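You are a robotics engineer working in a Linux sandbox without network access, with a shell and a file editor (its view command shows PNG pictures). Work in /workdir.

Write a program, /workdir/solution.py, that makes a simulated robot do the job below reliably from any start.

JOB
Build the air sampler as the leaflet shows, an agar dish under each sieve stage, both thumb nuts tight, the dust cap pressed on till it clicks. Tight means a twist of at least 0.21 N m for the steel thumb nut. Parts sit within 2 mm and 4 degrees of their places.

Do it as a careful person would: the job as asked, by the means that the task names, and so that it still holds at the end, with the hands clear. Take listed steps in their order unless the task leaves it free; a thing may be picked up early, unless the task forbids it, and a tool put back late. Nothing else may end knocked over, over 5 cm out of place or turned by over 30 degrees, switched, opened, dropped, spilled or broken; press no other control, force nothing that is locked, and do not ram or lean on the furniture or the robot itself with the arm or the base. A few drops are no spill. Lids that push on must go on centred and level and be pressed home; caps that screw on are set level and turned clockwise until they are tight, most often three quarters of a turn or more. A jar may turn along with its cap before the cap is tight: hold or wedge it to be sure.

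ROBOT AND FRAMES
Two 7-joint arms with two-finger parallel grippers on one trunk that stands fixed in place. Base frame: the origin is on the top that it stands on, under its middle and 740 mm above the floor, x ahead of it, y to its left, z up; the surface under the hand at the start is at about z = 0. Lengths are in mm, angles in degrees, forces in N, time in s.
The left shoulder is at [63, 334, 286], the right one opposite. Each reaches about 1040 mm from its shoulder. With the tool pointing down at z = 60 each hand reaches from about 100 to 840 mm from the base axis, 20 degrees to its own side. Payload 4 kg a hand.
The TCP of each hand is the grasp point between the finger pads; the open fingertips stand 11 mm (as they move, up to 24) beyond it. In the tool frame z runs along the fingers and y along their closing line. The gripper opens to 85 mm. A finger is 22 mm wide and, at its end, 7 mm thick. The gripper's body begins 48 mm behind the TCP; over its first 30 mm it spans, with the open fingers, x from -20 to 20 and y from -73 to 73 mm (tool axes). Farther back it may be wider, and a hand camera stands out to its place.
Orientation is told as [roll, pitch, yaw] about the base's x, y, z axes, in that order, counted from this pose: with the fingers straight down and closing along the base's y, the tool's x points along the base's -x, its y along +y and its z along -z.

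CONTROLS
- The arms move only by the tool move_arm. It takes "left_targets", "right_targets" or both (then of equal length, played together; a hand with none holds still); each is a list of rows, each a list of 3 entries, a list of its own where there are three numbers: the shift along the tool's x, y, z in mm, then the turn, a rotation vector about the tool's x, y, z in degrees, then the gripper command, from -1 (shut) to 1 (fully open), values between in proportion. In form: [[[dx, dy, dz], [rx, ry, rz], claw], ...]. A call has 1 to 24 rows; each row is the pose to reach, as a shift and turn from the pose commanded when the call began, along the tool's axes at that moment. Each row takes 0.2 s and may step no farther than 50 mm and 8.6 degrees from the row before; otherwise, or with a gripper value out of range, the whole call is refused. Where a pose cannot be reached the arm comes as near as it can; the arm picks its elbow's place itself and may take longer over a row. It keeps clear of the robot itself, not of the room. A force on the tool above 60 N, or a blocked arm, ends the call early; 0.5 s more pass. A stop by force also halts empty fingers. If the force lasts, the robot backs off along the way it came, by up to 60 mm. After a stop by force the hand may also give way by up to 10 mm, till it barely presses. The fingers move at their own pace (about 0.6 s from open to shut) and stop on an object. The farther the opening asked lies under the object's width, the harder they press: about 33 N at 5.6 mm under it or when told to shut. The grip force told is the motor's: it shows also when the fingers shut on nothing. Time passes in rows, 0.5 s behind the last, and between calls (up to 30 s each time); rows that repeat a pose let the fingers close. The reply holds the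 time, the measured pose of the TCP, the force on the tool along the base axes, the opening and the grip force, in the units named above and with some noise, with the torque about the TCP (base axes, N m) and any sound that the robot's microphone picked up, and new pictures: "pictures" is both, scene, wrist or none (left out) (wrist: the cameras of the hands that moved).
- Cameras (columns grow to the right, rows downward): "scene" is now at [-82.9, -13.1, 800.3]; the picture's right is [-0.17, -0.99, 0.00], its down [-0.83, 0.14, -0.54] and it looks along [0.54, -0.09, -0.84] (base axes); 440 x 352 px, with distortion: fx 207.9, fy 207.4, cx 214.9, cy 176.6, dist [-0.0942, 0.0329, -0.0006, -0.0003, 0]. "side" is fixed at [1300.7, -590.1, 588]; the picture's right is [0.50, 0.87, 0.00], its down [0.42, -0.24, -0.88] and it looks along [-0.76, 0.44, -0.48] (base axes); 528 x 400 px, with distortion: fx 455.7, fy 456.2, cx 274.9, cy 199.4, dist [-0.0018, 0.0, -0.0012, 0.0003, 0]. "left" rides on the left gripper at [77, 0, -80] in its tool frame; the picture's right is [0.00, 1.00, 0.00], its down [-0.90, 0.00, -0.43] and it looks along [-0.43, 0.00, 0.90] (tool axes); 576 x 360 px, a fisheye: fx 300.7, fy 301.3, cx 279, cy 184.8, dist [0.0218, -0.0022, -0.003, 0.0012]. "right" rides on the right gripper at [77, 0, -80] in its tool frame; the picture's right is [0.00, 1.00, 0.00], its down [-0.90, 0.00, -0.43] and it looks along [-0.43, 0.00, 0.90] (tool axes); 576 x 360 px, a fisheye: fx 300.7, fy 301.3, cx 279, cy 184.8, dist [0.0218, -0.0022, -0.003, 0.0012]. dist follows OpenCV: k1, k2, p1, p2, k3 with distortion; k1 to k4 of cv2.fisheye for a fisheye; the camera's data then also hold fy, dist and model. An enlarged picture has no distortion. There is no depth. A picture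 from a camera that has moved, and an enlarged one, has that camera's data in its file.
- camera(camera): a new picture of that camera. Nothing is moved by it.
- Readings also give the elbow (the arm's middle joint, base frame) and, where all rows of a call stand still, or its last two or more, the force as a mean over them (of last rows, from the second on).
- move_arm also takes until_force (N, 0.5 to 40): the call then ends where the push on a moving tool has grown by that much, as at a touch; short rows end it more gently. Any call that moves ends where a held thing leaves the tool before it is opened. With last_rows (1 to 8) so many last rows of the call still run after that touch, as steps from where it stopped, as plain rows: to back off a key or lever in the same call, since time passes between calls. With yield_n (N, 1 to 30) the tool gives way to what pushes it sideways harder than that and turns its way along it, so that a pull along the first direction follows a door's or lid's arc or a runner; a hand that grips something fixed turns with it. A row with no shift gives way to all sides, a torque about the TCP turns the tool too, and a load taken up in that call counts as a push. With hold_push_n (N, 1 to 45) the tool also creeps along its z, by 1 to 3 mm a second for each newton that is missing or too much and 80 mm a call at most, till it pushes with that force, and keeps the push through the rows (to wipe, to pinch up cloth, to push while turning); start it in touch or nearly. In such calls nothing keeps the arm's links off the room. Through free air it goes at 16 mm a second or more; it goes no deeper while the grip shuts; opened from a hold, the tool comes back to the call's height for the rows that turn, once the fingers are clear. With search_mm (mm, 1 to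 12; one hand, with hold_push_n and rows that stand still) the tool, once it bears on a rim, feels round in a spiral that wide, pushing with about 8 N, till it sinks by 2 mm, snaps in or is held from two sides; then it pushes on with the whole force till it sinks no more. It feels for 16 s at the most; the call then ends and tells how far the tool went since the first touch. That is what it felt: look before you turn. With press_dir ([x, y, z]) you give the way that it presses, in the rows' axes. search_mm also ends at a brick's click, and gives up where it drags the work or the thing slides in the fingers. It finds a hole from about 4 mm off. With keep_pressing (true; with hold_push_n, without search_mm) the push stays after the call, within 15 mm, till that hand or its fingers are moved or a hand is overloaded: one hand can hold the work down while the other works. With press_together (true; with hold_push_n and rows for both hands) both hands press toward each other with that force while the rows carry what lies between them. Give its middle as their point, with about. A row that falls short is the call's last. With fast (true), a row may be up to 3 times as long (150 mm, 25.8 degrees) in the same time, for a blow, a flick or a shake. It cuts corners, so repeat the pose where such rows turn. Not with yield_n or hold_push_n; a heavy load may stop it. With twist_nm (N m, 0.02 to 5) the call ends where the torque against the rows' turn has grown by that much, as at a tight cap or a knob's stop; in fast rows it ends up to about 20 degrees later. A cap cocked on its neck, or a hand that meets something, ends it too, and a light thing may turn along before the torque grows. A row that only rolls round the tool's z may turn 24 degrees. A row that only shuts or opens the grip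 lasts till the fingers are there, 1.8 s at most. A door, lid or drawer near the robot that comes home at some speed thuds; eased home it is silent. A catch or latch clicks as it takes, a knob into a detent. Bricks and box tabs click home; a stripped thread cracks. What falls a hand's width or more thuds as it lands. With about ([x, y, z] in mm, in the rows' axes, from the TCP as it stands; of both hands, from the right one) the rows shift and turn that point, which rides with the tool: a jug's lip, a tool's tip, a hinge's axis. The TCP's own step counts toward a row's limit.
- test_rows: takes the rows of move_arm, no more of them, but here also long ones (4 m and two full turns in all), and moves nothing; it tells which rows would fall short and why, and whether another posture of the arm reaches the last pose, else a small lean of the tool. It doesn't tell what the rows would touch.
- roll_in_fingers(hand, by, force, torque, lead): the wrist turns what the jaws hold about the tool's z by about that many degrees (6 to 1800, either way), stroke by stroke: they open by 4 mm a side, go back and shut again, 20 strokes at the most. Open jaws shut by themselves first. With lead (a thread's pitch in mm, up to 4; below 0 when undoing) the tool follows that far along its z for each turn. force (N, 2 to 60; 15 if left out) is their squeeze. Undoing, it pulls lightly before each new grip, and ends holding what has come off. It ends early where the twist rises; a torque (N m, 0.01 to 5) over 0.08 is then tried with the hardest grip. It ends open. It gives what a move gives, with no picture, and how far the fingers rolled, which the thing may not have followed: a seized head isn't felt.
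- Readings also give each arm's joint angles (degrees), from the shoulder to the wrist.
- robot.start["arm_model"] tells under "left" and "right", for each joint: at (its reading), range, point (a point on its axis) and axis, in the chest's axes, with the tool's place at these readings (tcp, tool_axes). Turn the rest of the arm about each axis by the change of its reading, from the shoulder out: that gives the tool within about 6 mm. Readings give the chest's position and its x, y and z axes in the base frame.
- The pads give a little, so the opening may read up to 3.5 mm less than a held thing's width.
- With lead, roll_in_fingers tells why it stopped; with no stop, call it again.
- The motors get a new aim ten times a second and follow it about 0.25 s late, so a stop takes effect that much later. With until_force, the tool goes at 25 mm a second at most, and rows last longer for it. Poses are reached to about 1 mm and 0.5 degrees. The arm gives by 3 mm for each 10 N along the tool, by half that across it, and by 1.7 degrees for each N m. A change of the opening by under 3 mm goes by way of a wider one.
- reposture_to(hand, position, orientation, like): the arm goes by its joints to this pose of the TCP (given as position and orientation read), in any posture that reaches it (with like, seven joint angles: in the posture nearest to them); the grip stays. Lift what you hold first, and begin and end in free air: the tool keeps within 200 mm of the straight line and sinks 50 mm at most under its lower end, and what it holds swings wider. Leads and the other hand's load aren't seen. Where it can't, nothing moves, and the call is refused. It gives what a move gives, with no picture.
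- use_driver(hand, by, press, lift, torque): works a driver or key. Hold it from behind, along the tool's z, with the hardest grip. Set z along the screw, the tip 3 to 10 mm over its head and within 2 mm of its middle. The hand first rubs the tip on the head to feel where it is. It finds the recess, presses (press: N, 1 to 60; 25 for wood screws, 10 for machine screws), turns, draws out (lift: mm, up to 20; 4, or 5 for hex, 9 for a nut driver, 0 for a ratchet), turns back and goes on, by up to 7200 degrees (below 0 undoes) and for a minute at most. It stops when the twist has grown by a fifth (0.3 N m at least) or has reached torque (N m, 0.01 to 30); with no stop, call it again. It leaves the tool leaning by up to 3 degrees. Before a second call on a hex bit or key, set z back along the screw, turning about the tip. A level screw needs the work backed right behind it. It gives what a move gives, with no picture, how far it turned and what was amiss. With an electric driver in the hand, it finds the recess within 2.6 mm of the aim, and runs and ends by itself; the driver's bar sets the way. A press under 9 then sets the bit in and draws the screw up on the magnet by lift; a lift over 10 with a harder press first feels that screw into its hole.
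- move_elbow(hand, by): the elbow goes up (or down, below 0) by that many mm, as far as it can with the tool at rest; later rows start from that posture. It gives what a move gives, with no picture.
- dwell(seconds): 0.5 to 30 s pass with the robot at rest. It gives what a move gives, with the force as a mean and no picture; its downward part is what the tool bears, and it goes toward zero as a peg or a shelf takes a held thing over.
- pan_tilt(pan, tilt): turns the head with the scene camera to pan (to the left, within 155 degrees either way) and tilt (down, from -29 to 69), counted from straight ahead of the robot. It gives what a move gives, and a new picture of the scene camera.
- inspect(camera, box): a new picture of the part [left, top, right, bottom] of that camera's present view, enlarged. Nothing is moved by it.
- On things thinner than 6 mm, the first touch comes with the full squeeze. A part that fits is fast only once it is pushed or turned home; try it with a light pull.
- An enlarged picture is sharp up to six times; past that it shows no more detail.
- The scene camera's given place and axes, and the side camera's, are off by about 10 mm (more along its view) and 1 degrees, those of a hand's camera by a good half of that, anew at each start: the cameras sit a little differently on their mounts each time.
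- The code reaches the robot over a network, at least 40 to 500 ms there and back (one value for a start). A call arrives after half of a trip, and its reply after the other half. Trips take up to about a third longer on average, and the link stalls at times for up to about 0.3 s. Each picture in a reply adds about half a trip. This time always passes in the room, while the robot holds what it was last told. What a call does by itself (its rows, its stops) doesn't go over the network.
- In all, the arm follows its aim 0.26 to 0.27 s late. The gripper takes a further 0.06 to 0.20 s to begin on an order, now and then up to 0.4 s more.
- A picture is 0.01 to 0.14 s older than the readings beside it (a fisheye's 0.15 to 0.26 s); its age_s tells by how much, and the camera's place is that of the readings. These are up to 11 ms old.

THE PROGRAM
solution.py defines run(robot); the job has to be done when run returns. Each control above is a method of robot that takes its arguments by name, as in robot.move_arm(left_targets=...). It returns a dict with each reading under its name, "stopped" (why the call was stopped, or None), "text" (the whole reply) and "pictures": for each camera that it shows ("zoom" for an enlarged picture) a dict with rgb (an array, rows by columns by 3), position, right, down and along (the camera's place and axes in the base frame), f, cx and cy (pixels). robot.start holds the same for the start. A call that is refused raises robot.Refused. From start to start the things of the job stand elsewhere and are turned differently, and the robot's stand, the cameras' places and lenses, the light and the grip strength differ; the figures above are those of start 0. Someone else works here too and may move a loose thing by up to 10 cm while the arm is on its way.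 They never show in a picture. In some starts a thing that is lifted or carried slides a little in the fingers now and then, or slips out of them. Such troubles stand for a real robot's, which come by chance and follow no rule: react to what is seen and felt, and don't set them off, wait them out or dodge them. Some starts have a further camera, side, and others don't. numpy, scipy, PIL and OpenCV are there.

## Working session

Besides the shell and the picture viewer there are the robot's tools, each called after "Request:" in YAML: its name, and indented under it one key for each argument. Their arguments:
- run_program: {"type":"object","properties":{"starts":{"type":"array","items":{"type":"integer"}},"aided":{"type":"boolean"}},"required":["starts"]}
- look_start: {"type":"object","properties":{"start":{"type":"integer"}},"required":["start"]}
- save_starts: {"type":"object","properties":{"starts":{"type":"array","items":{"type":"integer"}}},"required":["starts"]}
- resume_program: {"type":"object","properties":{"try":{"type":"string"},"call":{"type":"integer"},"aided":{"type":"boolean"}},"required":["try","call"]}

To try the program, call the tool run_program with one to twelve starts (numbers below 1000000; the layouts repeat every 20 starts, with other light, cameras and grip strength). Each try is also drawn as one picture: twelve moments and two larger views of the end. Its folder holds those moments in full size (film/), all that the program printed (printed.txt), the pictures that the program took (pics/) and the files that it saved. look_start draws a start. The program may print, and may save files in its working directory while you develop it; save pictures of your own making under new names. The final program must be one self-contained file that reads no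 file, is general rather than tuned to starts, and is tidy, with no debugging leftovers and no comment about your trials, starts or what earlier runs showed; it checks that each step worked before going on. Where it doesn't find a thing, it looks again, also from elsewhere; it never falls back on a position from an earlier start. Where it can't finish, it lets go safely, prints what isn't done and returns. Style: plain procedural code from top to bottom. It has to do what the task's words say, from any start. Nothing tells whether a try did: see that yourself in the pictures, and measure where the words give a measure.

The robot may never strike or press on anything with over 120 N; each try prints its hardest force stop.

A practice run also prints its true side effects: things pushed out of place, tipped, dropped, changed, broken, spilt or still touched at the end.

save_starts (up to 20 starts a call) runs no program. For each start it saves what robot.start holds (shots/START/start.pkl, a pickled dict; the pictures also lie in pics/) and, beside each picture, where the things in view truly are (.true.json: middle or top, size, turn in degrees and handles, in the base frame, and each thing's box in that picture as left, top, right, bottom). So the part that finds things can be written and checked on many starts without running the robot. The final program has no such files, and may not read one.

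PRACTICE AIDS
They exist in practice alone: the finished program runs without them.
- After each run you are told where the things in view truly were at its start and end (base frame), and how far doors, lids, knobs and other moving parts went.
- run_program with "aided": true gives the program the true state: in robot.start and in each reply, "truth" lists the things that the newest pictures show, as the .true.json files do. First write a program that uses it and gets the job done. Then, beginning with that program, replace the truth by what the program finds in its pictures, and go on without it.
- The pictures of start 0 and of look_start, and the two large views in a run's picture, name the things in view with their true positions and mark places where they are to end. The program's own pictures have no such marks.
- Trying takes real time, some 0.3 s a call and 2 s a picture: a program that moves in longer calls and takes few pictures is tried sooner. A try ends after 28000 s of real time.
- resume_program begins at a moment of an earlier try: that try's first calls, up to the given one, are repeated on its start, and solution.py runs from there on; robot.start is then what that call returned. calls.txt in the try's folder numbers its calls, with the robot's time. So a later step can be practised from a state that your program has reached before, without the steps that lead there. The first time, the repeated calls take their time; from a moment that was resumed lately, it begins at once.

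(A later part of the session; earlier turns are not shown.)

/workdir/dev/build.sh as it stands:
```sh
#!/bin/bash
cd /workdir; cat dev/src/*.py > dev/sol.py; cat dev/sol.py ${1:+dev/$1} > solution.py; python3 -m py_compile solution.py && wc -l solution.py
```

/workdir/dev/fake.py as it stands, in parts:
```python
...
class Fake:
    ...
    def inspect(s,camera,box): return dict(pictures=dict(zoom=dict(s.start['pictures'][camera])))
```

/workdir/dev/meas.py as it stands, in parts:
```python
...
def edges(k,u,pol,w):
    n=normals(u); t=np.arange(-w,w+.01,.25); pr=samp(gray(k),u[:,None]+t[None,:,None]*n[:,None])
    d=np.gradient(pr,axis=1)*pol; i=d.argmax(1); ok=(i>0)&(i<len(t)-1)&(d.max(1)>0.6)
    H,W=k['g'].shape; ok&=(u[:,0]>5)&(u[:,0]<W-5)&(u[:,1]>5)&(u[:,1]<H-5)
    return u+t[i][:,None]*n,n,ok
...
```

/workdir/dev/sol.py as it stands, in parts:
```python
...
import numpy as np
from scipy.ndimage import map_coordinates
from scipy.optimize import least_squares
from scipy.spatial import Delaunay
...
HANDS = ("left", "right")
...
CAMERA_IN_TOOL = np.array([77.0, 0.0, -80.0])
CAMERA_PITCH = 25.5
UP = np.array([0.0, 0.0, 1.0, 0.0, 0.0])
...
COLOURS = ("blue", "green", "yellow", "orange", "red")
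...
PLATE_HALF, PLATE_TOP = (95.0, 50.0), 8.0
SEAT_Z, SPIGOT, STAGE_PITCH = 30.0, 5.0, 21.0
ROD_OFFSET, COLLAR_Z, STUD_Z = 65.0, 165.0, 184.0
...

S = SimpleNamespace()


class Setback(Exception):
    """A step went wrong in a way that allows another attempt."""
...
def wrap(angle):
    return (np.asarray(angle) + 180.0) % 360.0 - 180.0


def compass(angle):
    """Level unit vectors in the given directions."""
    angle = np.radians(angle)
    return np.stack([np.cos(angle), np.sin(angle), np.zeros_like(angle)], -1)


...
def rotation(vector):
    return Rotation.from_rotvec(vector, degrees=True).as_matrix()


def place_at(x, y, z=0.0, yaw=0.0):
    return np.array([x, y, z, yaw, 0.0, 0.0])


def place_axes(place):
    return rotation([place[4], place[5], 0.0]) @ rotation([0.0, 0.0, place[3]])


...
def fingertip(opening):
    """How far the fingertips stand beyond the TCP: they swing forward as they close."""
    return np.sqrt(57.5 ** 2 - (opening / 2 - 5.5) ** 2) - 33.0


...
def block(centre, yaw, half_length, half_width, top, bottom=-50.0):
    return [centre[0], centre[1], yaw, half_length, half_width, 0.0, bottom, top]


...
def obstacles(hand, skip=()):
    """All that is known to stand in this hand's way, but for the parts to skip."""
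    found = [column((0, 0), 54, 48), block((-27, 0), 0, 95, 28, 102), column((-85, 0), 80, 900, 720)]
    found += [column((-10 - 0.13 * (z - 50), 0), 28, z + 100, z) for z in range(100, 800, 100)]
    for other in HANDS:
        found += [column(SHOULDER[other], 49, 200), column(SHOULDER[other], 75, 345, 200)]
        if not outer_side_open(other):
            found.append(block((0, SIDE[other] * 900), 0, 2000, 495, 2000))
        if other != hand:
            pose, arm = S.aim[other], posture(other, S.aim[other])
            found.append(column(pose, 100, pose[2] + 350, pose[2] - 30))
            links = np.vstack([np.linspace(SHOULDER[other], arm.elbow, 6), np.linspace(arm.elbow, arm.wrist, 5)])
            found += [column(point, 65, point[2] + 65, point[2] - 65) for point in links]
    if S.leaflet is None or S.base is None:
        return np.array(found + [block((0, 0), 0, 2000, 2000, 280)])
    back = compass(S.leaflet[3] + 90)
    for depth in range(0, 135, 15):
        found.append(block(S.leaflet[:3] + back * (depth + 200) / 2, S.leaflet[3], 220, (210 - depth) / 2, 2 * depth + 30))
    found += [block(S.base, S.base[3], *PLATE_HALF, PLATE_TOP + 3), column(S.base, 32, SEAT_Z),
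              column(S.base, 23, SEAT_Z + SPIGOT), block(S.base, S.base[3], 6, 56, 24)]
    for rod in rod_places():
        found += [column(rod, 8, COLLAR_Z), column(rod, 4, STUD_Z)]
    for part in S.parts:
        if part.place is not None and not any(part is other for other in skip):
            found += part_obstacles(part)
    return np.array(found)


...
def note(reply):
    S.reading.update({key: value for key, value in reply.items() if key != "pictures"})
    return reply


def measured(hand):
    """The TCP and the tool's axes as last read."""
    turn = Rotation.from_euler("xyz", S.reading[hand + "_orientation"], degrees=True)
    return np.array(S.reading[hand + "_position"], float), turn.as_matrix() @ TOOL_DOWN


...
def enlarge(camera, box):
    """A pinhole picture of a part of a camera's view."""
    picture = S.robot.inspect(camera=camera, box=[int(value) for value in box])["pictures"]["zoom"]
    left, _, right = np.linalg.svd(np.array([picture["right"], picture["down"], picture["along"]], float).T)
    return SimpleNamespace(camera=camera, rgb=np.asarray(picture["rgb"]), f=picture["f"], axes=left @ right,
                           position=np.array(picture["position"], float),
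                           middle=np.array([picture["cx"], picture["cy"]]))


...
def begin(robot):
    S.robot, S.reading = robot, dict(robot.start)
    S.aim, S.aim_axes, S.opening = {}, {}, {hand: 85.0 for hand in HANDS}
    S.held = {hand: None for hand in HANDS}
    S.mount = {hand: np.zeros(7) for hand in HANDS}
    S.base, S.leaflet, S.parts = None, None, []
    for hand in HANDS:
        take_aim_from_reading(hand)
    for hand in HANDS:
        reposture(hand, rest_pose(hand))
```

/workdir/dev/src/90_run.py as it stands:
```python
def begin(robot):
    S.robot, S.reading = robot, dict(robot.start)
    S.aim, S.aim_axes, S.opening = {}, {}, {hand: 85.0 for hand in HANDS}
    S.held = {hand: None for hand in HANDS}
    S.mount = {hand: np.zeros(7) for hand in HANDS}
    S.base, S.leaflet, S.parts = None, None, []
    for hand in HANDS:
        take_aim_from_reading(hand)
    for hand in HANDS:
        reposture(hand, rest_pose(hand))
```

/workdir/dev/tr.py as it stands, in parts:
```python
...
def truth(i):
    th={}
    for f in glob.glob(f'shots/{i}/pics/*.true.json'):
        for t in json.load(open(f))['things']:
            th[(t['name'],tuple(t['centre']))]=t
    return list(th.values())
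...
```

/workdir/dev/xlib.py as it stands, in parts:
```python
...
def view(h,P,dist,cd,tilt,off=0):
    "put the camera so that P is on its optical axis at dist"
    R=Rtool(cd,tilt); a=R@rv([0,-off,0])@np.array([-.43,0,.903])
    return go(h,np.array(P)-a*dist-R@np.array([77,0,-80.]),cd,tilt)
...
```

View /workdir/dev/a.png

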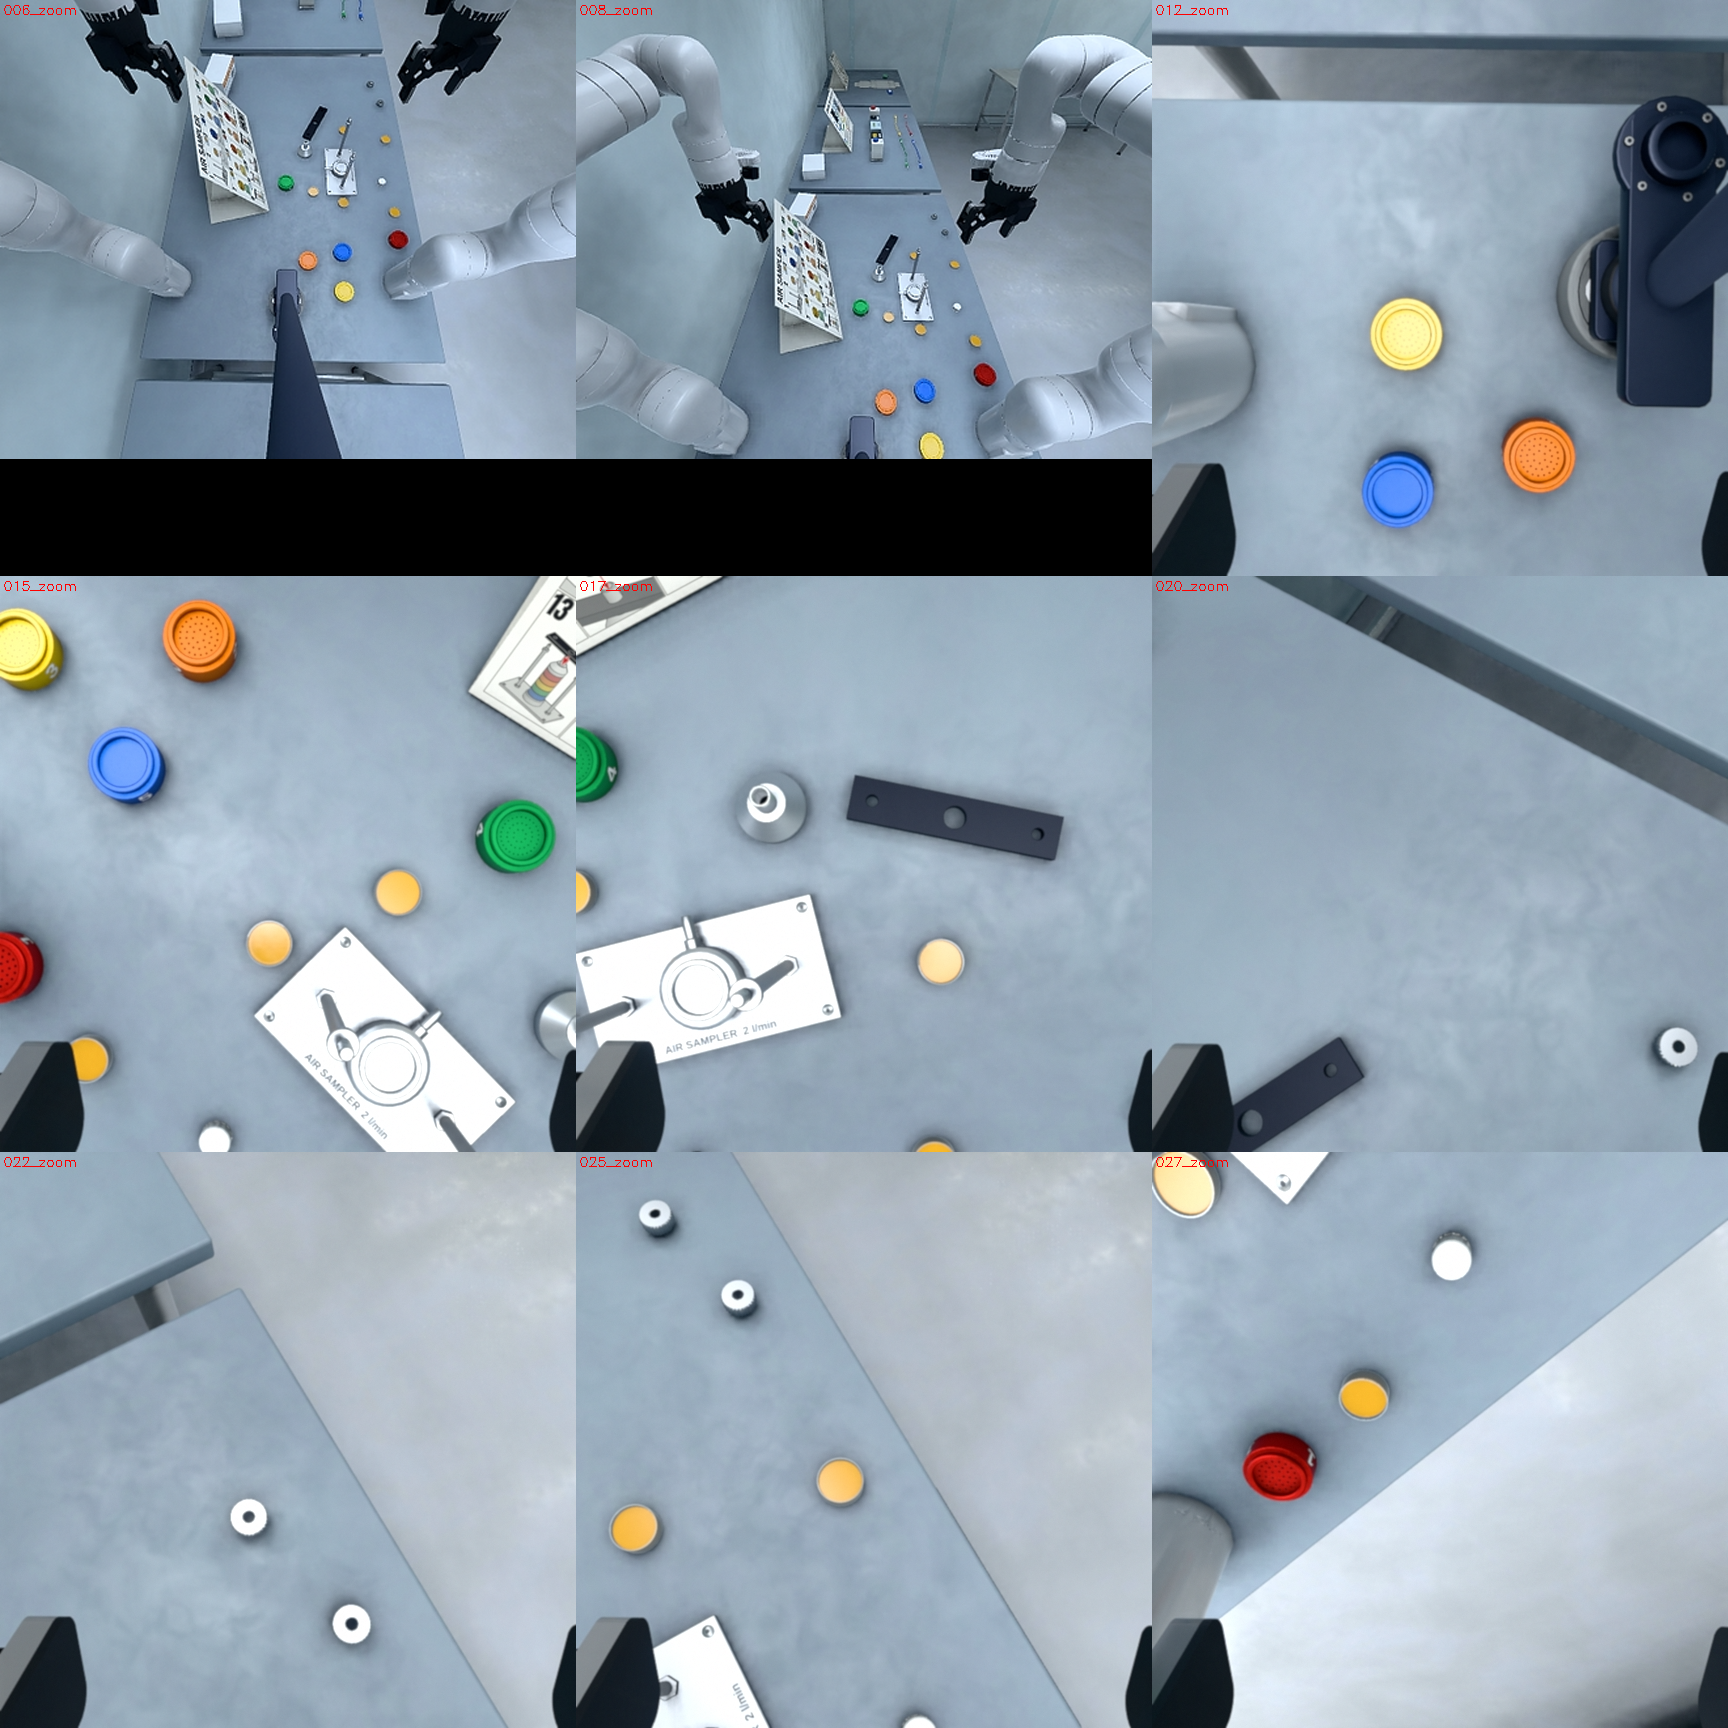

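```bash
cd /workdir; cat > dev/src/40_see.py <<'E'
# ---------------------------------------------------------------- pictures

def enlarge(camera, box):
    """A pinhole picture of a part of a camera's view."""
    picture = S.robot.inspect(camera=camera, box=[int(value) for value in box])["pictures"]["zoom"]
    left, _, right = np.linalg.svd(np.array([picture["right"], picture["down"], picture["along"]], float).T)
    return SimpleNamespace(camera=camera, rgb=np.asarray(picture["rgb"], np.float32), f=picture["f"],
                           position=np.array(picture["position"], float), axes=left @ right,
                           middle=np.array([picture["cx"], picture["cy"]]))


def zoom(hand, target, radius):
    """An enlarged picture of what lies within the radius round the target."""
    lens = S.robot.start["pictures"][hand]
    position, axes = measured(hand)
    looking = axes @ rotation([0, -CAMERA_PITCH, 0]) @ rotation([0, 0, 90])
    raw = SimpleNamespace(camera=hand, position=position + axes @ CAMERA_IN_TOOL, axes=looking, f=1.0, middle=0.0)
    slope = project(raw, target[:3])
    steepness = max(np.linalg.norm(slope), 1e-6)
    middle = np.array([lens["cx"], lens["cy"]]) + lens["f"] * np.arctan(steepness) * slope / steepness
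    half = max(36.0, lens["f"] * np.arctan(radius / np.linalg.norm(target[:3] - raw.position)))
    size = np.array(lens["rgb"].shape[1::-1])
    low, high = np.clip(middle - half, 0, size), np.clip(middle + half, 0, size)
    if (high - low).min() < 24:
        raise Setback(f"the {hand} camera does not face its target")
    return enlarge(hand, (*low, *high))


def eye(view, mount=None):
    """The camera's place, corrected for how it sits on its mount."""
    return view.position + view.axes @ (S.mount[view.camera] if mount is None else mount)[:3]


def project(view, points, mount=None):
    """Pixels of points. A mount holds the camera's shift, its turn and its lens's error in percent."""
    mount = S.mount[view.camera] if mount is None else mount
    local = (points - eye(view, mount)) @ (view.axes @ rotation(mount[3:6]))
    slope = local[..., :2] / np.maximum(local[..., 2:], 1.0)
    steepness = np.linalg.norm(slope, axis=-1, keepdims=True) + 1e-9
    angle = np.minimum(np.arctan(steepness) * (1 + mount[6] / 100), 1.5)
    return view.middle + view.f * slope * np.tan(angle) / steepness


def inside(view, pixels, margin=2.0):
    return ((pixels >= margin) & (pixels < np.array(view.rgb.shape[1::-1]) - 1 - margin)).all(-1)


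def sample(image, pixels):
    return np.stack([map_coordinates(layer, [pixels[..., 1], pixels[..., 0]], order=1, mode="nearest")
                     for layer in np.moveaxis(image, -1, 0)], -1)


def pixels_per_mm(view, point):
    return view.f / ((point[:3] - view.position) @ view.axes[:, 2])


def top_view(view, image, centre, half, step):
    """The level plane through the centre as seen in the image, and which of it is in view."""
    ticks = np.arange(-half, half + step / 2, step)
    xs, ys = np.meshgrid(centre[0] + ticks[::8], centre[1] + ticks[::8])
    coarse = project(view, np.stack([xs, ys, np.full_like(xs, centre[2])], -1)).astype(np.float32)
    shrink = np.array([[0.125, 0, 0], [0, 0.125, 0]])
    pixels = cv2.warpAffine(coarse, shrink, (len(ticks),) * 2, flags=cv2.INTER_LINEAR | cv2.WARP_INVERSE_MAP,
                            borderValue=(-1e4, -1e4))
    return cv2.remap(image, pixels, None, cv2.INTER_LINEAR, borderMode=cv2.BORDER_REPLICATE), inside(view, pixels)


def edge_field(image, faint):
    """Edges as doubled-angle vectors, of about length 1 where they are clear, whatever their sign."""
    gx, gy = (cv2.Sobel(image, cv2.CV_32F, *order, scale=0.125) for order in ((1, 0), (0, 1)))
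    xx, yy, xy = (gx * gx).mean(-1), (gy * gy).mean(-1), (gx * gy).mean(-1)
    around = cv2.dilate(xx + yy, np.ones((3, 3)))
    return np.stack([xx - yy, 2 * xy], -1) / (around + faint ** 2)[..., None]


def hue_and_saturation(view, rgb):
    """With the light's colour taken out; the bench, which fills most of a picture, is bluish grey."""
    light = np.median(view.rgb[::8, ::8].reshape(-1, 3), axis=0) / BENCH_TINT
    hue, saturation = [], []
    for colour in (rgb / (light / light.max()), rgb):
        hsv = cv2.cvtColor(colour.astype(np.float32).reshape(-1, 1, 3), cv2.COLOR_RGB2HSV).reshape(rgb.shape)
        hue.append(hsv[..., 0])
        saturation.append(hsv[..., 1])
    return hue[0], np.minimum(*saturation)


# ---------------------------------------------------------------- outlines of the things

def ring(radius, z, centre=(0.0, 0.0), foot=False):
    """A circular edge as rows of point, tangent and the side from which it can be seen."""
    out = compass(np.linspace(0, 360, int(np.clip(5 * radius, 24, 96)), endpoint=False))
    return np.hstack([[*centre, z] + radius * out, np.cross(UP[:3], out), out if foot else 0 * out + UP[:3]])


def rectangle(half_length, half_width, z):
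    corners = np.array([[1, 1, 0], [-1, 1, 0], [-1, -1, 0], [1, -1, 0]]) * [half_length, half_width, 0] + [0, 0, z]
    sides = []
    for start, end in zip(corners, np.roll(corners, -1, 0)):
        length = np.linalg.norm(end - start)
        points = np.linspace(start, end, int(length / 3))[1:-1]
        sides.append(np.hstack([points, np.tile(np.r_[(end - start) / length, UP[:3]], (len(points), 1))]))
    return np.vstack(sides)


def spigot_rings(top):
    return [(18.1, top - 0.8), (19.2, top), (22.2, top), (23.0, top - 0.8)]


# Circles round a thing's axis, as radius and height: those on its top, then the one at its foot.
RINGS = {
    "dish": ([(16.6, 13.0), (17.6, 13.0)], 17.5),
    "stage": (spigot_rings(26.0) + [(26.6, 21.0)], 27.0),
    "cone": ([(14.1, 30.0), (5.6, 56.0), (7.5, 56.0)], 27.0),
    "yoke": ([(9.0, 10.0)], None),
    "nut": ([(13.3, 15.0), (4.5, 15.0)], 14.0),
    "cap": ([(11.5, 16.0)], 11.8),
    "base": (spigot_rings(SEAT_Z + SPIGOT) + [(27.5, SEAT_Z)], None),
}
OTHER_EDGES = {
    "yoke": [rectangle(82.0, 17.0, 10.0)] + [ring(5.0, 10.0, (x, 0)) for x in (-ROD_OFFSET, ROD_OFFSET)],
    "base": [rectangle(*PLATE_HALF, PLATE_TOP)] + [ring(8.0, COLLAR_Z, (x, 0)) for x in (-ROD_OFFSET, ROD_OFFSET)],
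}
OUTLINES = {kind: np.vstack([ring(*circle) for circle in top] + ([ring(foot, 0.0, foot=True)] if foot else [])
                            + OTHER_EDGES.get(kind, [])) for kind, (top, foot) in RINGS.items()}


def placed(points, place):
    return place[:3] + points @ place_axes(place).T


def outline_in(view, outline, place):
    """The edge points that the view can show: in the thing's frame, as pixels, and their normals there."""
    axes = place_axes(place)
    points = placed(outline[:, :3], place)
    pixels = project(view, points)
    along = project(view, points + 0.1 * outline[:, 3:6] @ axes.T) - pixels
    normals = along[:, ::-1] * [1, -1] / (np.linalg.norm(along, axis=1, keepdims=True) + 1e-9)
    sight = eye(view) - points
    facing = (sight * (outline[:, 6:] @ axes.T)).sum(1) > 0.05 * np.linalg.norm(sight, axis=1)
    shown = facing & inside(view, pixels)
    return outline[shown, :3], pixels[shown], normals[shown], shown.sum() / max(facing.sum(), 1)


def edges_of(view, point):
    """The view's edge field, at a blur that suits how large the point's surroundings appear."""
    blur = round(max(0.6, 0.3 * pixels_per_mm(view, point)), 1)
    cache = view.__dict__.setdefault("edges", {})
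    if blur not in cache:
        cache[blur] = edge_field(cv2.GaussianBlur(view.rgb, (0, 0), blur), FAINT_EDGE / (0.4 + blur))
    return cache[blur]


def support(view, kind, place):
    """How well the picture's edges bear out a thing at a place, from 0 to about 1."""
    _, pixels, normals, share = outline_in(view, OUTLINES[kind], place)
    if share < 0.5:
        return 0.0
    doubled = np.c_[normals[:, 0] ** 2 - normals[:, 1] ** 2, 2 * normals[:, 0] * normals[:, 1]]
    slack = np.array([-0.5, 0, 0.5])[:, None, None] * max(pixels_per_mm(view, place), 2.0)
    agreement = (sample(edges_of(view, place), pixels + slack * normals) * doubled).sum(-1).max(0)
    return agreement.mean() * np.sqrt(share)


# ---------------------------------------------------------------- finding things

def ring_peaks(view, kind, centre, half, count):
    """The places near the centre where the kind's circles fit best."""
    step = max(0.5, half / 320)
    size = 8 * step * np.ceil((half + 30) / step / 8)
    smooth = cv2.GaussianBlur(view.rgb, (0, 0), max(0.3, 0.5 * step * pixels_per_mm(view, centre)))
    reach = int(30 / step)
    xs, ys = np.meshgrid(*[step * np.arange(-reach, reach + 1)] * 2)
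    doubled = 2 * np.arctan2(ys, xs)
    total = 0.0
    for radius, z in RINGS[kind][0]:
        fields = view.__dict__.setdefault("planes", {})
        key = (*np.round(centre[:3] + [0, 0, z]), size)
        if key not in fields:
            image, seen = top_view(view, smooth, centre[:3] + [0, 0, z], size, step)
            fields[key] = edge_field(image, FAINT_EDGE * step) * seen[..., None]
        band = np.exp(-0.5 * ((np.hypot(xs, ys) - radius) / max(0.5 * step, 0.4)) ** 2)
        for layer, wave in enumerate((np.cos, np.sin)):
            total = total + cv2.filter2D(fields[key][..., layer], -1, band * wave(doubled) / band.sum())
    peaks = np.argwhere((total == cv2.dilate(total, np.ones((reach // 2,) * 2))) & (total > 0.12 * len(RINGS[kind][0])))
    peaks = peaks[np.argsort(-total[tuple(peaks.T)])]
    offsets = [offset for offset in peaks[:, ::-1] * step - size if np.abs(offset).max() <= half]
    return [place_at(*(centre[:2] + offset), centre[2]) for offset in offsets[:count]]


def best_turn(view, kind, place):
    """The place turned to where the outline fits best."""
    for turns in (np.arange(0, 180, 1.5), np.arange(-1.5, 1.6, 0.3)):
        place = max((place + [0, 0, 0, turn, 0, 0] for turn in turns), key=lambda p: support(view, kind, p))
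    return place


def colour_at(view, place, radius, z):
    """The median colour on a circle round the thing's axis."""
    return np.median(sample(view.rgb, project(view, placed(ring(radius, z)[:, :3], place))), axis=0)


def name_by_looks(view, kind, place):
    """The name of the thing, if its colours suit the kind."""
    if kind == "stage":
        hue, saturation = hue_and_saturation(view, colour_at(view, place, 20.7, 26))
        name = min(STAGE_HUES, key=lambda colour: abs(wrap(hue - STAGE_HUES[colour])))
        return name if saturation > 0.22 else None
    radius, z = {"dish": (11, 10), "cone": (22, 20), "yoke": (13, 10), "nut": (9, 15), "cap": (8, 16), "base": (40, 8)}[kind]
    face, bench = colour_at(view, place, radius, z), np.median(view.rgb[::8, ::8])
    hue, saturation = hue_and_saturation(view, face)
    if kind == "dish":
        suits = saturation > 0.12 and 20 < hue < 75 and hue_and_saturation(view, colour_at(view, place, 22, 13))[1] < 0.7 * saturation
    elif kind == "yoke":
        suits = face.mean() < 0.75 * bench
    elif kind == "cap":
        suits = saturation < 0.15 and min(face.mean(), colour_at(view, place, 2, z).mean()) > 1.1 * bench
    else:
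        suits = saturation < 0.3
    return kind if suits else None


def sightings(view, kind, centre, half, count=8):
    """The things of one kind that the view shows near the centre."""
    found = []
    for place in ring_peaks(view, kind, centre, half, count):
        name = name_by_looks(view, kind, place)
        if name is not None:
            if kind in OTHER_EDGES:
                place = best_turn(view, kind, place)
            found.append(SimpleNamespace(kind=kind, name=name, place=place, view=view, score=support(view, kind, place)))
    return found


E
python3 - <<'E'
p='/workdir/dev/src/10_head.py'; s=open(p).read()
s=s.replace('S = SimpleNamespace()\n','''STAGE_HUES = {"blue": 215.0, "green": 140.0, "yellow": 52.0, "orange": 27.0, "red": 2.0}
BENCH_TINT = np.array([0.92, 1.0, 1.05])
FAINT_EDGE = 5.0

S = SimpleNamespace()
''')
open(p,'w').write(s)
p='/workdir/dev/src/90_run.py'; s=open(p).read()
s=s.replace('S.mount = {hand: np.zeros(7) for hand in HANDS}','S.mount = {camera: np.zeros(7) for camera in (*HANDS, "scene")}')
open(p,'w').write(s)
E
dev/build.sh
cat > dev/e_det.py <<'E'
import sys,os,pickle,time,glob; os.chdir('/workdir'); sys.path[:0]=['/workdir/dev']
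from sol import *; from tr import truth
np.set_printoptions(suppress=True,linewidth=200,precision=2)
S.mount={c:np.zeros(7) for c in('left','right','scene')}
def short(n): return n.split()[0] if 'sieve' in n else n.split()[-1]
import collections; R=collections.defaultdict(list)
for d in sorted(glob.glob('runs/007_*')):
    i=int(d.split('start')[1]); T=truth(i%20); t=time.time()
    for k,v in enumerate(pickle.load(open(d+'/views.pkl','rb'))):
        if v.target is None: continue
        v.rgb=v.rgb.astype('f'); got=set()
        for kind in RINGS:
            for s in sightings(v,kind,v.target,280):
                near=min(T,key=lambda t:np.hypot(*(np.array(t['centre'][:2])-s.place[:2]))); e=np.hypot(*(np.array(near['centre'][:2])-s.place[:2]))
                ok=e<28 and short(near['name'])==s.name
                if ok: got.add(id(near))
                R[kind,ok].append((round(float(s.score),2),i,k,short(near['name']) if e<28 else tuple(int(a) for a in s.place[:2])))
        for t_ in T:
            if id(t_) not in got and 'leaflet' not in t_['name'] and inside(v,project(v,np.array(t_['centre'],float)),50): print('miss',i,k,t_['name'],project(v,np.array(t_['centre'],float)).round())
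    print(i,round(time.time()-t,1))
for kind in RINGS:
    print(kind,'true',len(R[kind,True]),np.median([r[0] for r in R[kind,True]] or [0]),[r[:3] for r in sorted(R[kind,True],key=lambda r:r[0])[:6]]); print('   false',len(R[kind,False]),sorted(R[kind,False],key=lambda r:-r[0])[:(22 if kind=='base' else 9)])
E
python3 dev/e_det.py
```

```text
713 solution.py
miss 1 3 inlet cone [518. 523.]
1 50.6
13 41.1
15 28.6
16 28.6
18 33.5
5 43.1
7 44.8
9 42.4
dish true 84 0.72 [(0.0, 13, 3), (0.0, 16, 8), (0.0, 5, 11), (0.0, 9, 8), (0.27, 7, 4), (0.28, 13, 5)]
   false 19 [(0.38, 7, 2, (-120, 27)), (0.38, 7, 5, (-209, -212)), (0.37, 1, 2, (-138, 13)), (0.37, 13, 11, 'yellow'), (0.36, 7, 5, (-178, -106)), (0.34, 7, 2, (-178, -23)), (0.33, 13, 5, (-207, -225)), (0.33, 18, 5, (-155, -27)), (0.32, 1, 2, (-190, 54))]
stage true 80 0.71 [(0.0, 1, 3), (0.0, 18, 5), (0.0, 5, 11), (0.0, 9, 8), (0.16, 9, 5), (0.2, 5, 2)]
   false 32 [(0.53, 5, 2, (-107, -39)), (0.42, 15, 2, (-112, 47)), (0.41, 5, 5, (-115, 31)), (0.4, 16, 2, (-110, 33)), (0.4, 9, 2, (-105, 28)), (0.38, 7, 2, (-110, -38)), (0.37, 1, 2, (-112, -45)), (0.37, 13, 5, (-111, 45)), (0.36, 7, 5, (-111, 38))]
cone true 22 0.535 [(0.11, 9, 8), (0.12, 9, 8), (0.15, 9, 3), (0.16, 13, 6), (0.16, 13, 7), (0.17, 13, 7)]
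   false 370 [(0.41, 16, 4, (623, -193)), (0.39, 9, 4, (618, -196)), (0.38, 16, 6, 'nut'), (0.38, 18, 3, 'cap'), (0.37, 15, 6, 'nut'), (0.37, 16, 5, 'nut'), (0.37, 7, 3, 'cap'), (0.36, 13, 6, 'nut'), (0.36, 18, 2, 'nut')]
yoke true 16 0.585 [(0.4, 13, 3), (0.48, 7, 3), (0.49, 15, 5), (0.53, 7, 2), (0.54, 15, 4), (0.55, 9, 6)]
   false 227 [(0.34, 15, 2, (-37, 0)), (0.33, 5, 5, (-41, -14)), (0.31, 1, 2, (-37, 2)), (0.31, 5, 2, (-33, 8)), (0.29, 16, 2, (-35, -12)), (0.28, 5, 2, (24, 8)), (0.28, 7, 5, (-35, -9)), (0.26, 15, 2, (-187, -269)), (0.26, 16, 2, (23, -16))]
nut true 57 0.72 [(0.16, 13, 3), (0.18, 13, 3), (0.2, 16, 7), (0.2, 9, 7), (0.21, 16, 5), (0.21, 9, 6)]
   false 326 [(0.54, 18, 6, 'cone'), (0.52, 16, 4, (628, -198)), (0.5, 16, 3, 'cone'), (0.47, 13, 6, 'cone'), (0.47, 9, 4, (622, -201)), (0.45, 7, 3, 'cap'), (0.43, 13, 3, 'cap'), (0.43, 18, 3, 'cap'), (0.42, 16, 5, 'cap')]
cap true 15 0.68 [(0.0, 15, 7), (0.58, 15, 3), (0.65, 5, 7), (0.66, 9, 5), (0.67, 9, 4), (0.68, 1, 3)]
   false 47 [(0.65, 16, 4, (625, -196)), (0.63, 9, 4, (620, -199)), (0.41, 1, 2, 'nut'), (0.4, 9, 3, 'cone'), (0.39, 5, 6, 'cone'), (0.38, 7, 4, 'cone'), (0.37, 15, 3, (329, 128)), (0.36, 1, 2, (143, 59)), (0.36, 13, 5, (-188, -186))]
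base true 0 0.0 []
   false 351 [(0.71, 16, 4, (550, -185)), (0.69, 18, 6, (184, -46)), (0.68, 5, 6, (344, -180)), (0.67, 9, 4, (546, -186)), (0.66, 7, 3, (188, 44)), (0.65, 1, 3, (187, 39)), (0.64, 1, 2, (184, 41)), (0.62, 18, 5, (184, -50)), (0.61, 7, 2, (181, 46)), (0.59, 13, 6, (188, -144)), (0.56, 1, 6, (185, 49)), (0.54, 13, 5, (185, -143)), (0.53, 7, 6, 'red'), (0.52, 7, 5, 'red'), (0.52, 7, 6, 'orange'), (0.52, 7, 6, 'blue'), (0.52, 7, 11, 'green'), (0.51, 1, 6, 'red'), (0.51, 15, 3, 'orange'), (0.51, 18, 6, 'orange'), (0.51, 7, 6, 'green'), (0.5, 1, 5, 'red')]
```

```bash
cd /workdir; python3 - <<'E'
p='dev/src/20_geom.py'; s=open(p).read()
s=s.replace("    return Rotation.from_rotvec(vector, degrees=True).as_matrix()","    return cv2.Rodrigues(np.radians(np.array(vector, float)))[0]")
old=s[s.index("    if S.leaflet is None or S.base is None:"):s.index("    found += [block(S.base")]
new='''    if S.leaflet is None:
        return np.array(found + [block((0, 0), 0, 2000, 2000, 280)])
    back = compass(S.leaflet[3] + 90)
    for depth in range(0, 135, 15):
        found.append(block(S.leaflet[:3] + back * (depth + 200) / 2, S.leaflet[3], 225, (215 - depth) / 2, 2 * depth + 30))
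    if S.base is None:
        return np.array(found + [block((0, 0), 0, 2000, 2000, STUD_Z + 20)])
'''
s=s.replace(old,new)
s=s.replace("        if part.place is not None and not any(","        if not any(")
open(p,'w').write(s)
p='dev/src/10_head.py'; s=open(p).read()
s=s.replace("from scipy.ndimage import map_coordinates\n","")
s=s.replace('BENCH_TINT =','''# The coloured drawings on the leaflet: colour, and place along and up its leaning sheet.
LEAFLET_SPOTS = (("blue", -33, 228), ("green", 101, 228), ("yellow", -168, 139), ("orange", -33, 140), ("red", 102, 140))
LEAFLET_SLOPE = 63.0
BENCH_TINT =''')
open(p,'w').write(s)
p='dev/src/40_see.py'; s=open(p).read()
old=s[s.index("def sample("):s.index("def pixels_per_mm")]
s=s.replace(old,'''def sample(image, pixels):
    spots = pixels.reshape(-1, pixels.shape[-2] if pixels.ndim > 1 else 1, 2).astype(np.float32)
    values = cv2.remap(image, spots, None, cv2.INTER_LINEAR, borderMode=cv2.BORDER_REPLICATE)
    return values.reshape(*pixels.shape[:-1], -1)


''')
s=s.replace('''    return enlarge(hand, (*low, *high))''','''    view = enlarge(hand, (*low, *high))
    view.tool, view.opening = (position, axes), S.reading[hand + "_gripper_width"]
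    return view''')
old=s[s.index("def outline_in("):s.index("def edges_of(")]
s=s.replace(old,'''def behind_fingers(view, points):
    position, axes = view.tool
    rays = (points + np.linspace(0, 0.9, 19)[:, None, None] * (eye(view) - points) - position) @ axes
    beside = np.abs(rays[..., 1]) - view.opening / 2
    return ((np.abs(rays[..., 0]) < 13) & (beside > -1) & (beside < 18) & (rays[..., 2] < fingertip(view.opening) + 1)).any(0)


def outline_in(view, outline, place):
    """The edge points that face the view and lie in it: in the thing's frame, as pixels, and their normals."""
    axes = place_axes(place)
    points = placed(outline[:, :3], place)
    pixels = project(view, points)
    along = project(view, points + 0.1 * outline[:, 3:6] @ axes.T) - pixels
    normals = along[:, ::-1] * [1, -1] / (np.linalg.norm(along, axis=1, keepdims=True) + 1e-9)
    sight = eye(view) - points
    facing = (sight * (outline[:, 6:] @ axes.T)).sum(1) > 0.05 * np.linalg.norm(sight, axis=1)
    shown = facing & inside(view, pixels)
    return outline[shown, :3], pixels[shown], normals[shown], shown.sum() / max(facing.sum(), 1)


''')
s=s.replace('''# ---------------------------------------------------------------- finding things
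''','''def edge_matches(view, outline, place, window):
    """For the outline's points, the nearest clear edge within the window (mm) along their normals."""
    points, pixels, normals, _ = outline_in(view, outline, place)
    if len(points) < 8:
        raise Setback("too little of an outline is in view")
    scale = pixels_per_mm(view, place)
    offsets = np.arange(-8, 9) * max(window * scale, 2.0) / 7
    smooth = cv2.GaussianBlur(view.rgb, (0, 0), max(0.6, 0.1 * scale))
    spots = pixels[:, None] + offsets[:, None] * normals[:, None]
    aside = 0.25 * scale * (normals[:, ::-1] * [1, -1])[:, None]
    rise = sum(sample(smooth, spots + step * aside + 0.5 * normals[:, None])
               - sample(smooth, spots + step * aside - 0.5 * normals[:, None]) for step in (-1, 0, 1)) / 3
    strength = np.sqrt((rise ** 2).mean(-1)) * scale
    before, middle, after = strength[:, :-2], strength[:, 1:-1], strength[:, 2:]
    merit = (middle > before) * (middle >= after) * np.sqrt(middle) * np.exp(-1.5 * (offsets[1:-1] / offsets[-2]) ** 2)
    rows, best = np.arange(len(points)), merit.argmax(1)
    before, middle, after = before[rows, best], middle[rows, best], after[rows, best]
    shift = offsets[best + 1] + 0.5 * (offsets[1] - offsets[0]) * (after - before) / np.maximum(2 * middle - before - after, 1e-6)
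    keep = (merit[rows, best] > 0) & ~behind_fingers(view, placed(points, place))
    weights = middle / np.hypot(middle, 4 * FAINT_EDGE) / scale
    return SimpleNamespace(view=view, points=points[keep], normals=normals[keep], weights=weights[keep],
                           pixels=(pixels + shift[:, None] * normals)[keep])


def misfit(match, place, mount=None):
    """How far the outline lies from its matched edges, in mm, eased for strays and scaled for least squares."""
    gaps = ((project(match.view, placed(match.points, place), mount) - match.pixels) * match.normals).sum(1)
    gaps = gaps * match.weights / EDGE_ERROR
    return np.sign(gaps) * np.sqrt(np.log1p(gaps ** 2) * 20 / max(len(gaps), 20))


def refine(view, kind, place, spread, windows=(1.2, 0.7, 0.45), expected=None):
    """The place that best fits the view's edges. The spread tells how far each figure may be from the expected."""
    expected, spread = place if expected is None else expected, np.array(spread, float)
    free = spread > 0
    place = np.array(place, float)
    for window in windows:
        match = edge_matches(view, OUTLINES[kind], place, window)

        def residuals(values):
            place[free] = values
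            return np.r_[misfit(match, place), (values - expected[free]) / spread[free]]

        place[free] = least_squares(residuals, place[free], method="lm", max_nfev=80).x
    return place


# ---------------------------------------------------------------- finding things
''')
s=s.replace('''    else:
        suits = saturation < 0.3
''','''    else:
        suits = max(saturation, hue_and_saturation(view, colour_at(view, place, *RINGS[kind][0][0]))[1]) < 0.3
''')
s=s.replace("np.arange(0, 180, 1.5), np.arange(-1.5, 1.6, 0.3)","np.arange(0, 180, 2.0), np.arange(-1.2, 1.3, 0.4)")
s+='''def leaflet_in(views):
    """The leaflet's place (the middle of its lower edge) by its coloured drawings, and how well they fit."""
    step, half, slope = 5.0, 1200.0, np.radians(LEAFLET_SLOPE)
    layers = []
    for colour, _, up in LEAFLET_SPOTS:
        layer = 0.0
        for view in views:
            hue, saturation = hue_and_saturation(view, view.rgb)
            share = np.exp(-(wrap(hue - STAGE_HUES[colour]) / (25 if colour in COLOURS[:2] else 14)) ** 2)
            share = (share * np.clip(4 * saturation - 1, 0, 1)).astype(np.float32)
            image, seen = top_view(view, share, np.array([0, 0, up * np.sin(slope)]), half, step)
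            layer = np.maximum(layer, np.sqrt(cv2.GaussianBlur(image * seen, (0, 0), 12 / step)))
        layers.append(layer)
    best = (0.0, None)
    for yaw in np.arange(0, 360, 2.0):
        total = 0.0
        for layer, (_, along, up) in zip(layers, LEAFLET_SPOTS):
            dx, dy, _ = (along * compass(yaw) + up * np.cos(slope) * compass(yaw + 90)) / step
            total = total + cv2.warpAffine(layer, np.array([[1, 0, -dx], [0, 1, -dy]]), layer.shape) / len(layers)
        _, score, _, (i, j) = cv2.minMaxLoc(total)
        if score > best[0]:
            best = (score, place_at(i * step - half, j * step - half, yaw=yaw))
    return best


'''
open(p,'w').write(s)
p='dev/src/10_head.py'; s=open(p).read()
s=s.replace("FAINT_EDGE = 5.0\n","FAINT_EDGE = 5.0\nEDGE_ERROR = 0.2\n")
open(p,'w').write(s)
E
dev/build.sh
cat > dev/e_leaf.py <<'E'
import sys,os,pickle,time,glob; os.chdir('/workdir'); sys.path[:0]=['/workdir/dev']
from sol import *; from tr import truth
np.set_printoptions(suppress=True,linewidth=200,precision=0)
S.mount={c:np.zeros(7) for c in('left','right','scene')}
for d in sorted(glob.glob('runs/007_*')):
    i=int(d.split('start')[1]); T=[t for t in truth(i%20) if 'leaflet' in t['name']]; t=time.time()
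    V=pickle.load(open(d+'/views.pkl','rb'))[:2]
    for v in V: v.rgb=v.rgb.astype('f')
    tr=np.r_[(np.array(T[0]['centre'])-96*compass(T[0]['yaw']+90))[:2],T[0]['yaw']] if T else None
    print(i,tr,[(round(a,2),b[[0,1,3]]) for a,b in (leaflet_in(V[:1]),leaflet_in(V[1:]),leaflet_in(V))],round(time.time()-t,1))
E
python3 dev/e_leaf.py
```

```text
800 solution.py
1 None [(0.36, array([ 355., -225.,   42.])), (0.36, array([ 360., -230.,   42.])), (0.36, array([ 360., -230.,   42.]))] 14.2
13 None [(0.56, array([-115., -160.,  102.])), (0.37, array([ 125., -295.,  274.])), (0.56, array([-115., -160.,  102.]))] 13.5
15 [496. 108.  14.] [(0.43, array([475.,  90.,  14.])), (0.43, array([470.,  95.,  14.])), (0.44, array([470.,  90.,  12.]))] 13.9
16 [580.  70.  13.] [(0.4, array([ 250., -195.,  118.])), (0.4, array([ 260., -205.,  118.])), (0.41, array([ 255., -200.,  116.]))] 14.6
18 None [(0.35, array([-120., -100.,   94.])), (0.29, array([ 220., -115.,  276.])), (0.35, array([-120., -100.,   94.]))] 13.5
5 [325.  42.   3.] [(0.44, array([345.,  65.,   4.])), (0.43, array([330.,  65.,   4.])), (0.44, array([330.,  65.,   4.]))] 11.4
7 None [(0.46, array([-85., -10.,  92.])), (0.35, array([  70., -205.,  236.])), (0.46, array([-85., -10.,  92.]))] 9.2
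9 [634.  58.   0.] [(0.36, array([  65., -250.,  350.])), (0.36, array([  75., -250.,  352.])), (0.39, array([ 900., -470.,  156.]))] 6.1
```

```bash
cd /workdir; python3 - <<'E'
p='dev/src/40_see.py'; s=open(p).read()
old=s[s.index("def leaflet_in("):]
s=s.replace(old,'''def leaflet_in(view):
    """How well the leaflet's coloured drawings fit the view at best, and the middle of its lower edge there."""
    step, half, slope = 6.0, 1056.0, np.radians(LEAFLET_SLOPE)
    hue, saturation = hue_and_saturation(view, view.rgb)
    paper = np.clip(5 * (view.rgb[..., 0] / np.percentile(view.rgb[..., 0], 35) - 1.25), 0, 1) * (saturation < 0.25)
    layers = []
    for colour, _, up in LEAFLET_SPOTS:
        ink = np.exp(-(wrap(hue - STAGE_HUES[colour]) / (25 if colour in COLOURS[:2] else 14)) ** 2)
        ink = ink * np.clip(5 * saturation - 1.2, 0, 1)
        image, seen = top_view(view, np.dstack([ink, paper]).astype(np.float32), UP[:3] * up * np.sin(slope), half, step)
        ink, around = (cv2.GaussianBlur(image[..., i] * seen, (0, 0), blur / step) for i, blur in enumerate((12, 25)))
        layers.append(np.sqrt(np.minimum(ink, 0.4)) * np.minimum(3 * around, 1))
    best = (0.0, None)
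    for yaw in np.arange(0, 360, 2.5):
        total = 0.0
        for layer, (_, along, up) in zip(layers, LEAFLET_SPOTS):
            dx, dy, _ = (along * compass(yaw) + up * np.cos(slope) * compass(yaw + 90)) / step
            total = total + cv2.warpAffine(layer, np.array([[1, 0, -dx], [0, 1, -dy]]), layer.shape) / len(layers)
        _, score, _, (i, j) = cv2.minMaxLoc(total)
        if score > best[0]:
            best = (score, place_at(i * step - half, j * step - half, yaw=yaw))
    return best


''')
open(p,'w').write(s)
E
dev/build.sh; sed -i 's/(leaflet_in(V\[:1\]),leaflet_in(V\[1:\]),leaflet_in(V))/(leaflet_in(V[0]),leaflet_in(V[1]))/' dev/e_leaf.py; cat >> dev/e_leaf.py <<'E'
for i in range(20):
    k=pickle.load(open(f'shots/{i}/start.pkl','rb'))['pictures']['scene']; T=[t for t in truth(i%20) if 'leaflet' in t['name']]
    K=np.array([[k['f'],0,k['cx']],[0,k['fy'],k['cy']],[0,0,1]]); im=cv2.undistort(np.asarray(k['rgb']),K,np.array(k['dist']))
    u,_,w=np.linalg.svd(np.array([k['right'],k['down'],k['along']]).T)
    v=SimpleNamespace(camera='scene',rgb=im.astype('f'),f=k['f'],position=np.array(k['position']),axes=u@w,middle=np.array([k['cx'],k['cy']]))
    a,b=leaflet_in(v); print(i,round(a,2),b[[0,1,3]],(np.r_[(np.array(T[0]['centre'])-96*compass(T[0]['yaw']+90))[:2],T[0]['yaw']]-b[[0,1,3]]) if T else None)
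E
python3 dev/e_leaf.py
```

```text
799 solution.py
1 None [(0.33, array([-108.,  -36.,   80.])), (0.1, array([ 24., 300., 238.]))] 3.5
13 None [(0.56, array([-120., -156.,  102.])), (0.14, array([ 48., -12., 240.]))] 3.0
15 [496. 108.  14.] [(0.44, array([474.,  90.,  15.])), (0.43, array([468.,  96.,  12.]))] 3.6
16 [580.  70.  13.] [(0.35, array([570.,  96.,  15.])), (0.36, array([570.,  84.,  15.]))] 3.8
18 None [(0.35, array([-120., -102.,   92.])), (0.1, array([342., 666.,  92.]))] 3.8
5 [325.  42.   3.] [(0.45, array([348.,  66.,   5.])), (0.45, array([330.,  66.,   5.]))] 3.9
7 None [(0.46, array([-84.,  -6.,  92.])), (0.1, array([ 246., -354.,   28.]))] 4.0
9 [634.  58.   0.] [(0.27, array([648.,  66.,   0.])), (0.2, array([642.,  72.,   0.]))] 4.3
0 0.44 [414.  36.  12.] [ 13. -10.   0.]
1 0.32 [-108.  -36.   80.] None
2 0.56 [486.  84. 348.] [  12.  -22. -362.]
3 0.43 [468.  84.  10.] [ 21. -10.   1.]
4 0.4 [414.  72.  12.] [ 9. -9. -0.]
5 0.52 [348.  66.   2.] [-23. -24.   0.]
6 0.6 [396. 132. 348.] [   1.  -18. -362.]
7 0.3 [-84.  -6.  92.] None
8 0.55 [438. 114. 352.] [  -7.   -9. -360.]
9 0.31 [654.  66.   0.] [-20.  -8.   0.]
10 0.47 [474.  96.   2.] [-4.  9.  0.]
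11 0.55 [408.  78. 358.] [   9.  -12. -360.]
12 0.35 [534. 102.  20.] [23.  2. -2.]
13 0.55 [-114. -162.  102.] None
14 0.53 [402.   0. 355.] [   8.  -11. -361.]
15 0.49 [468. 102.  12.] [28.  6.  2.]
16 0.37 [570.  90.  15.] [ 10. -20.  -2.]
17 0.44 [450.  30.  10.] [-15. -16.  -2.]
18 0.36 [-120. -102.   92.] None
19 0.57 [504. 102. 352.] [   7.  -12. -360.]
```

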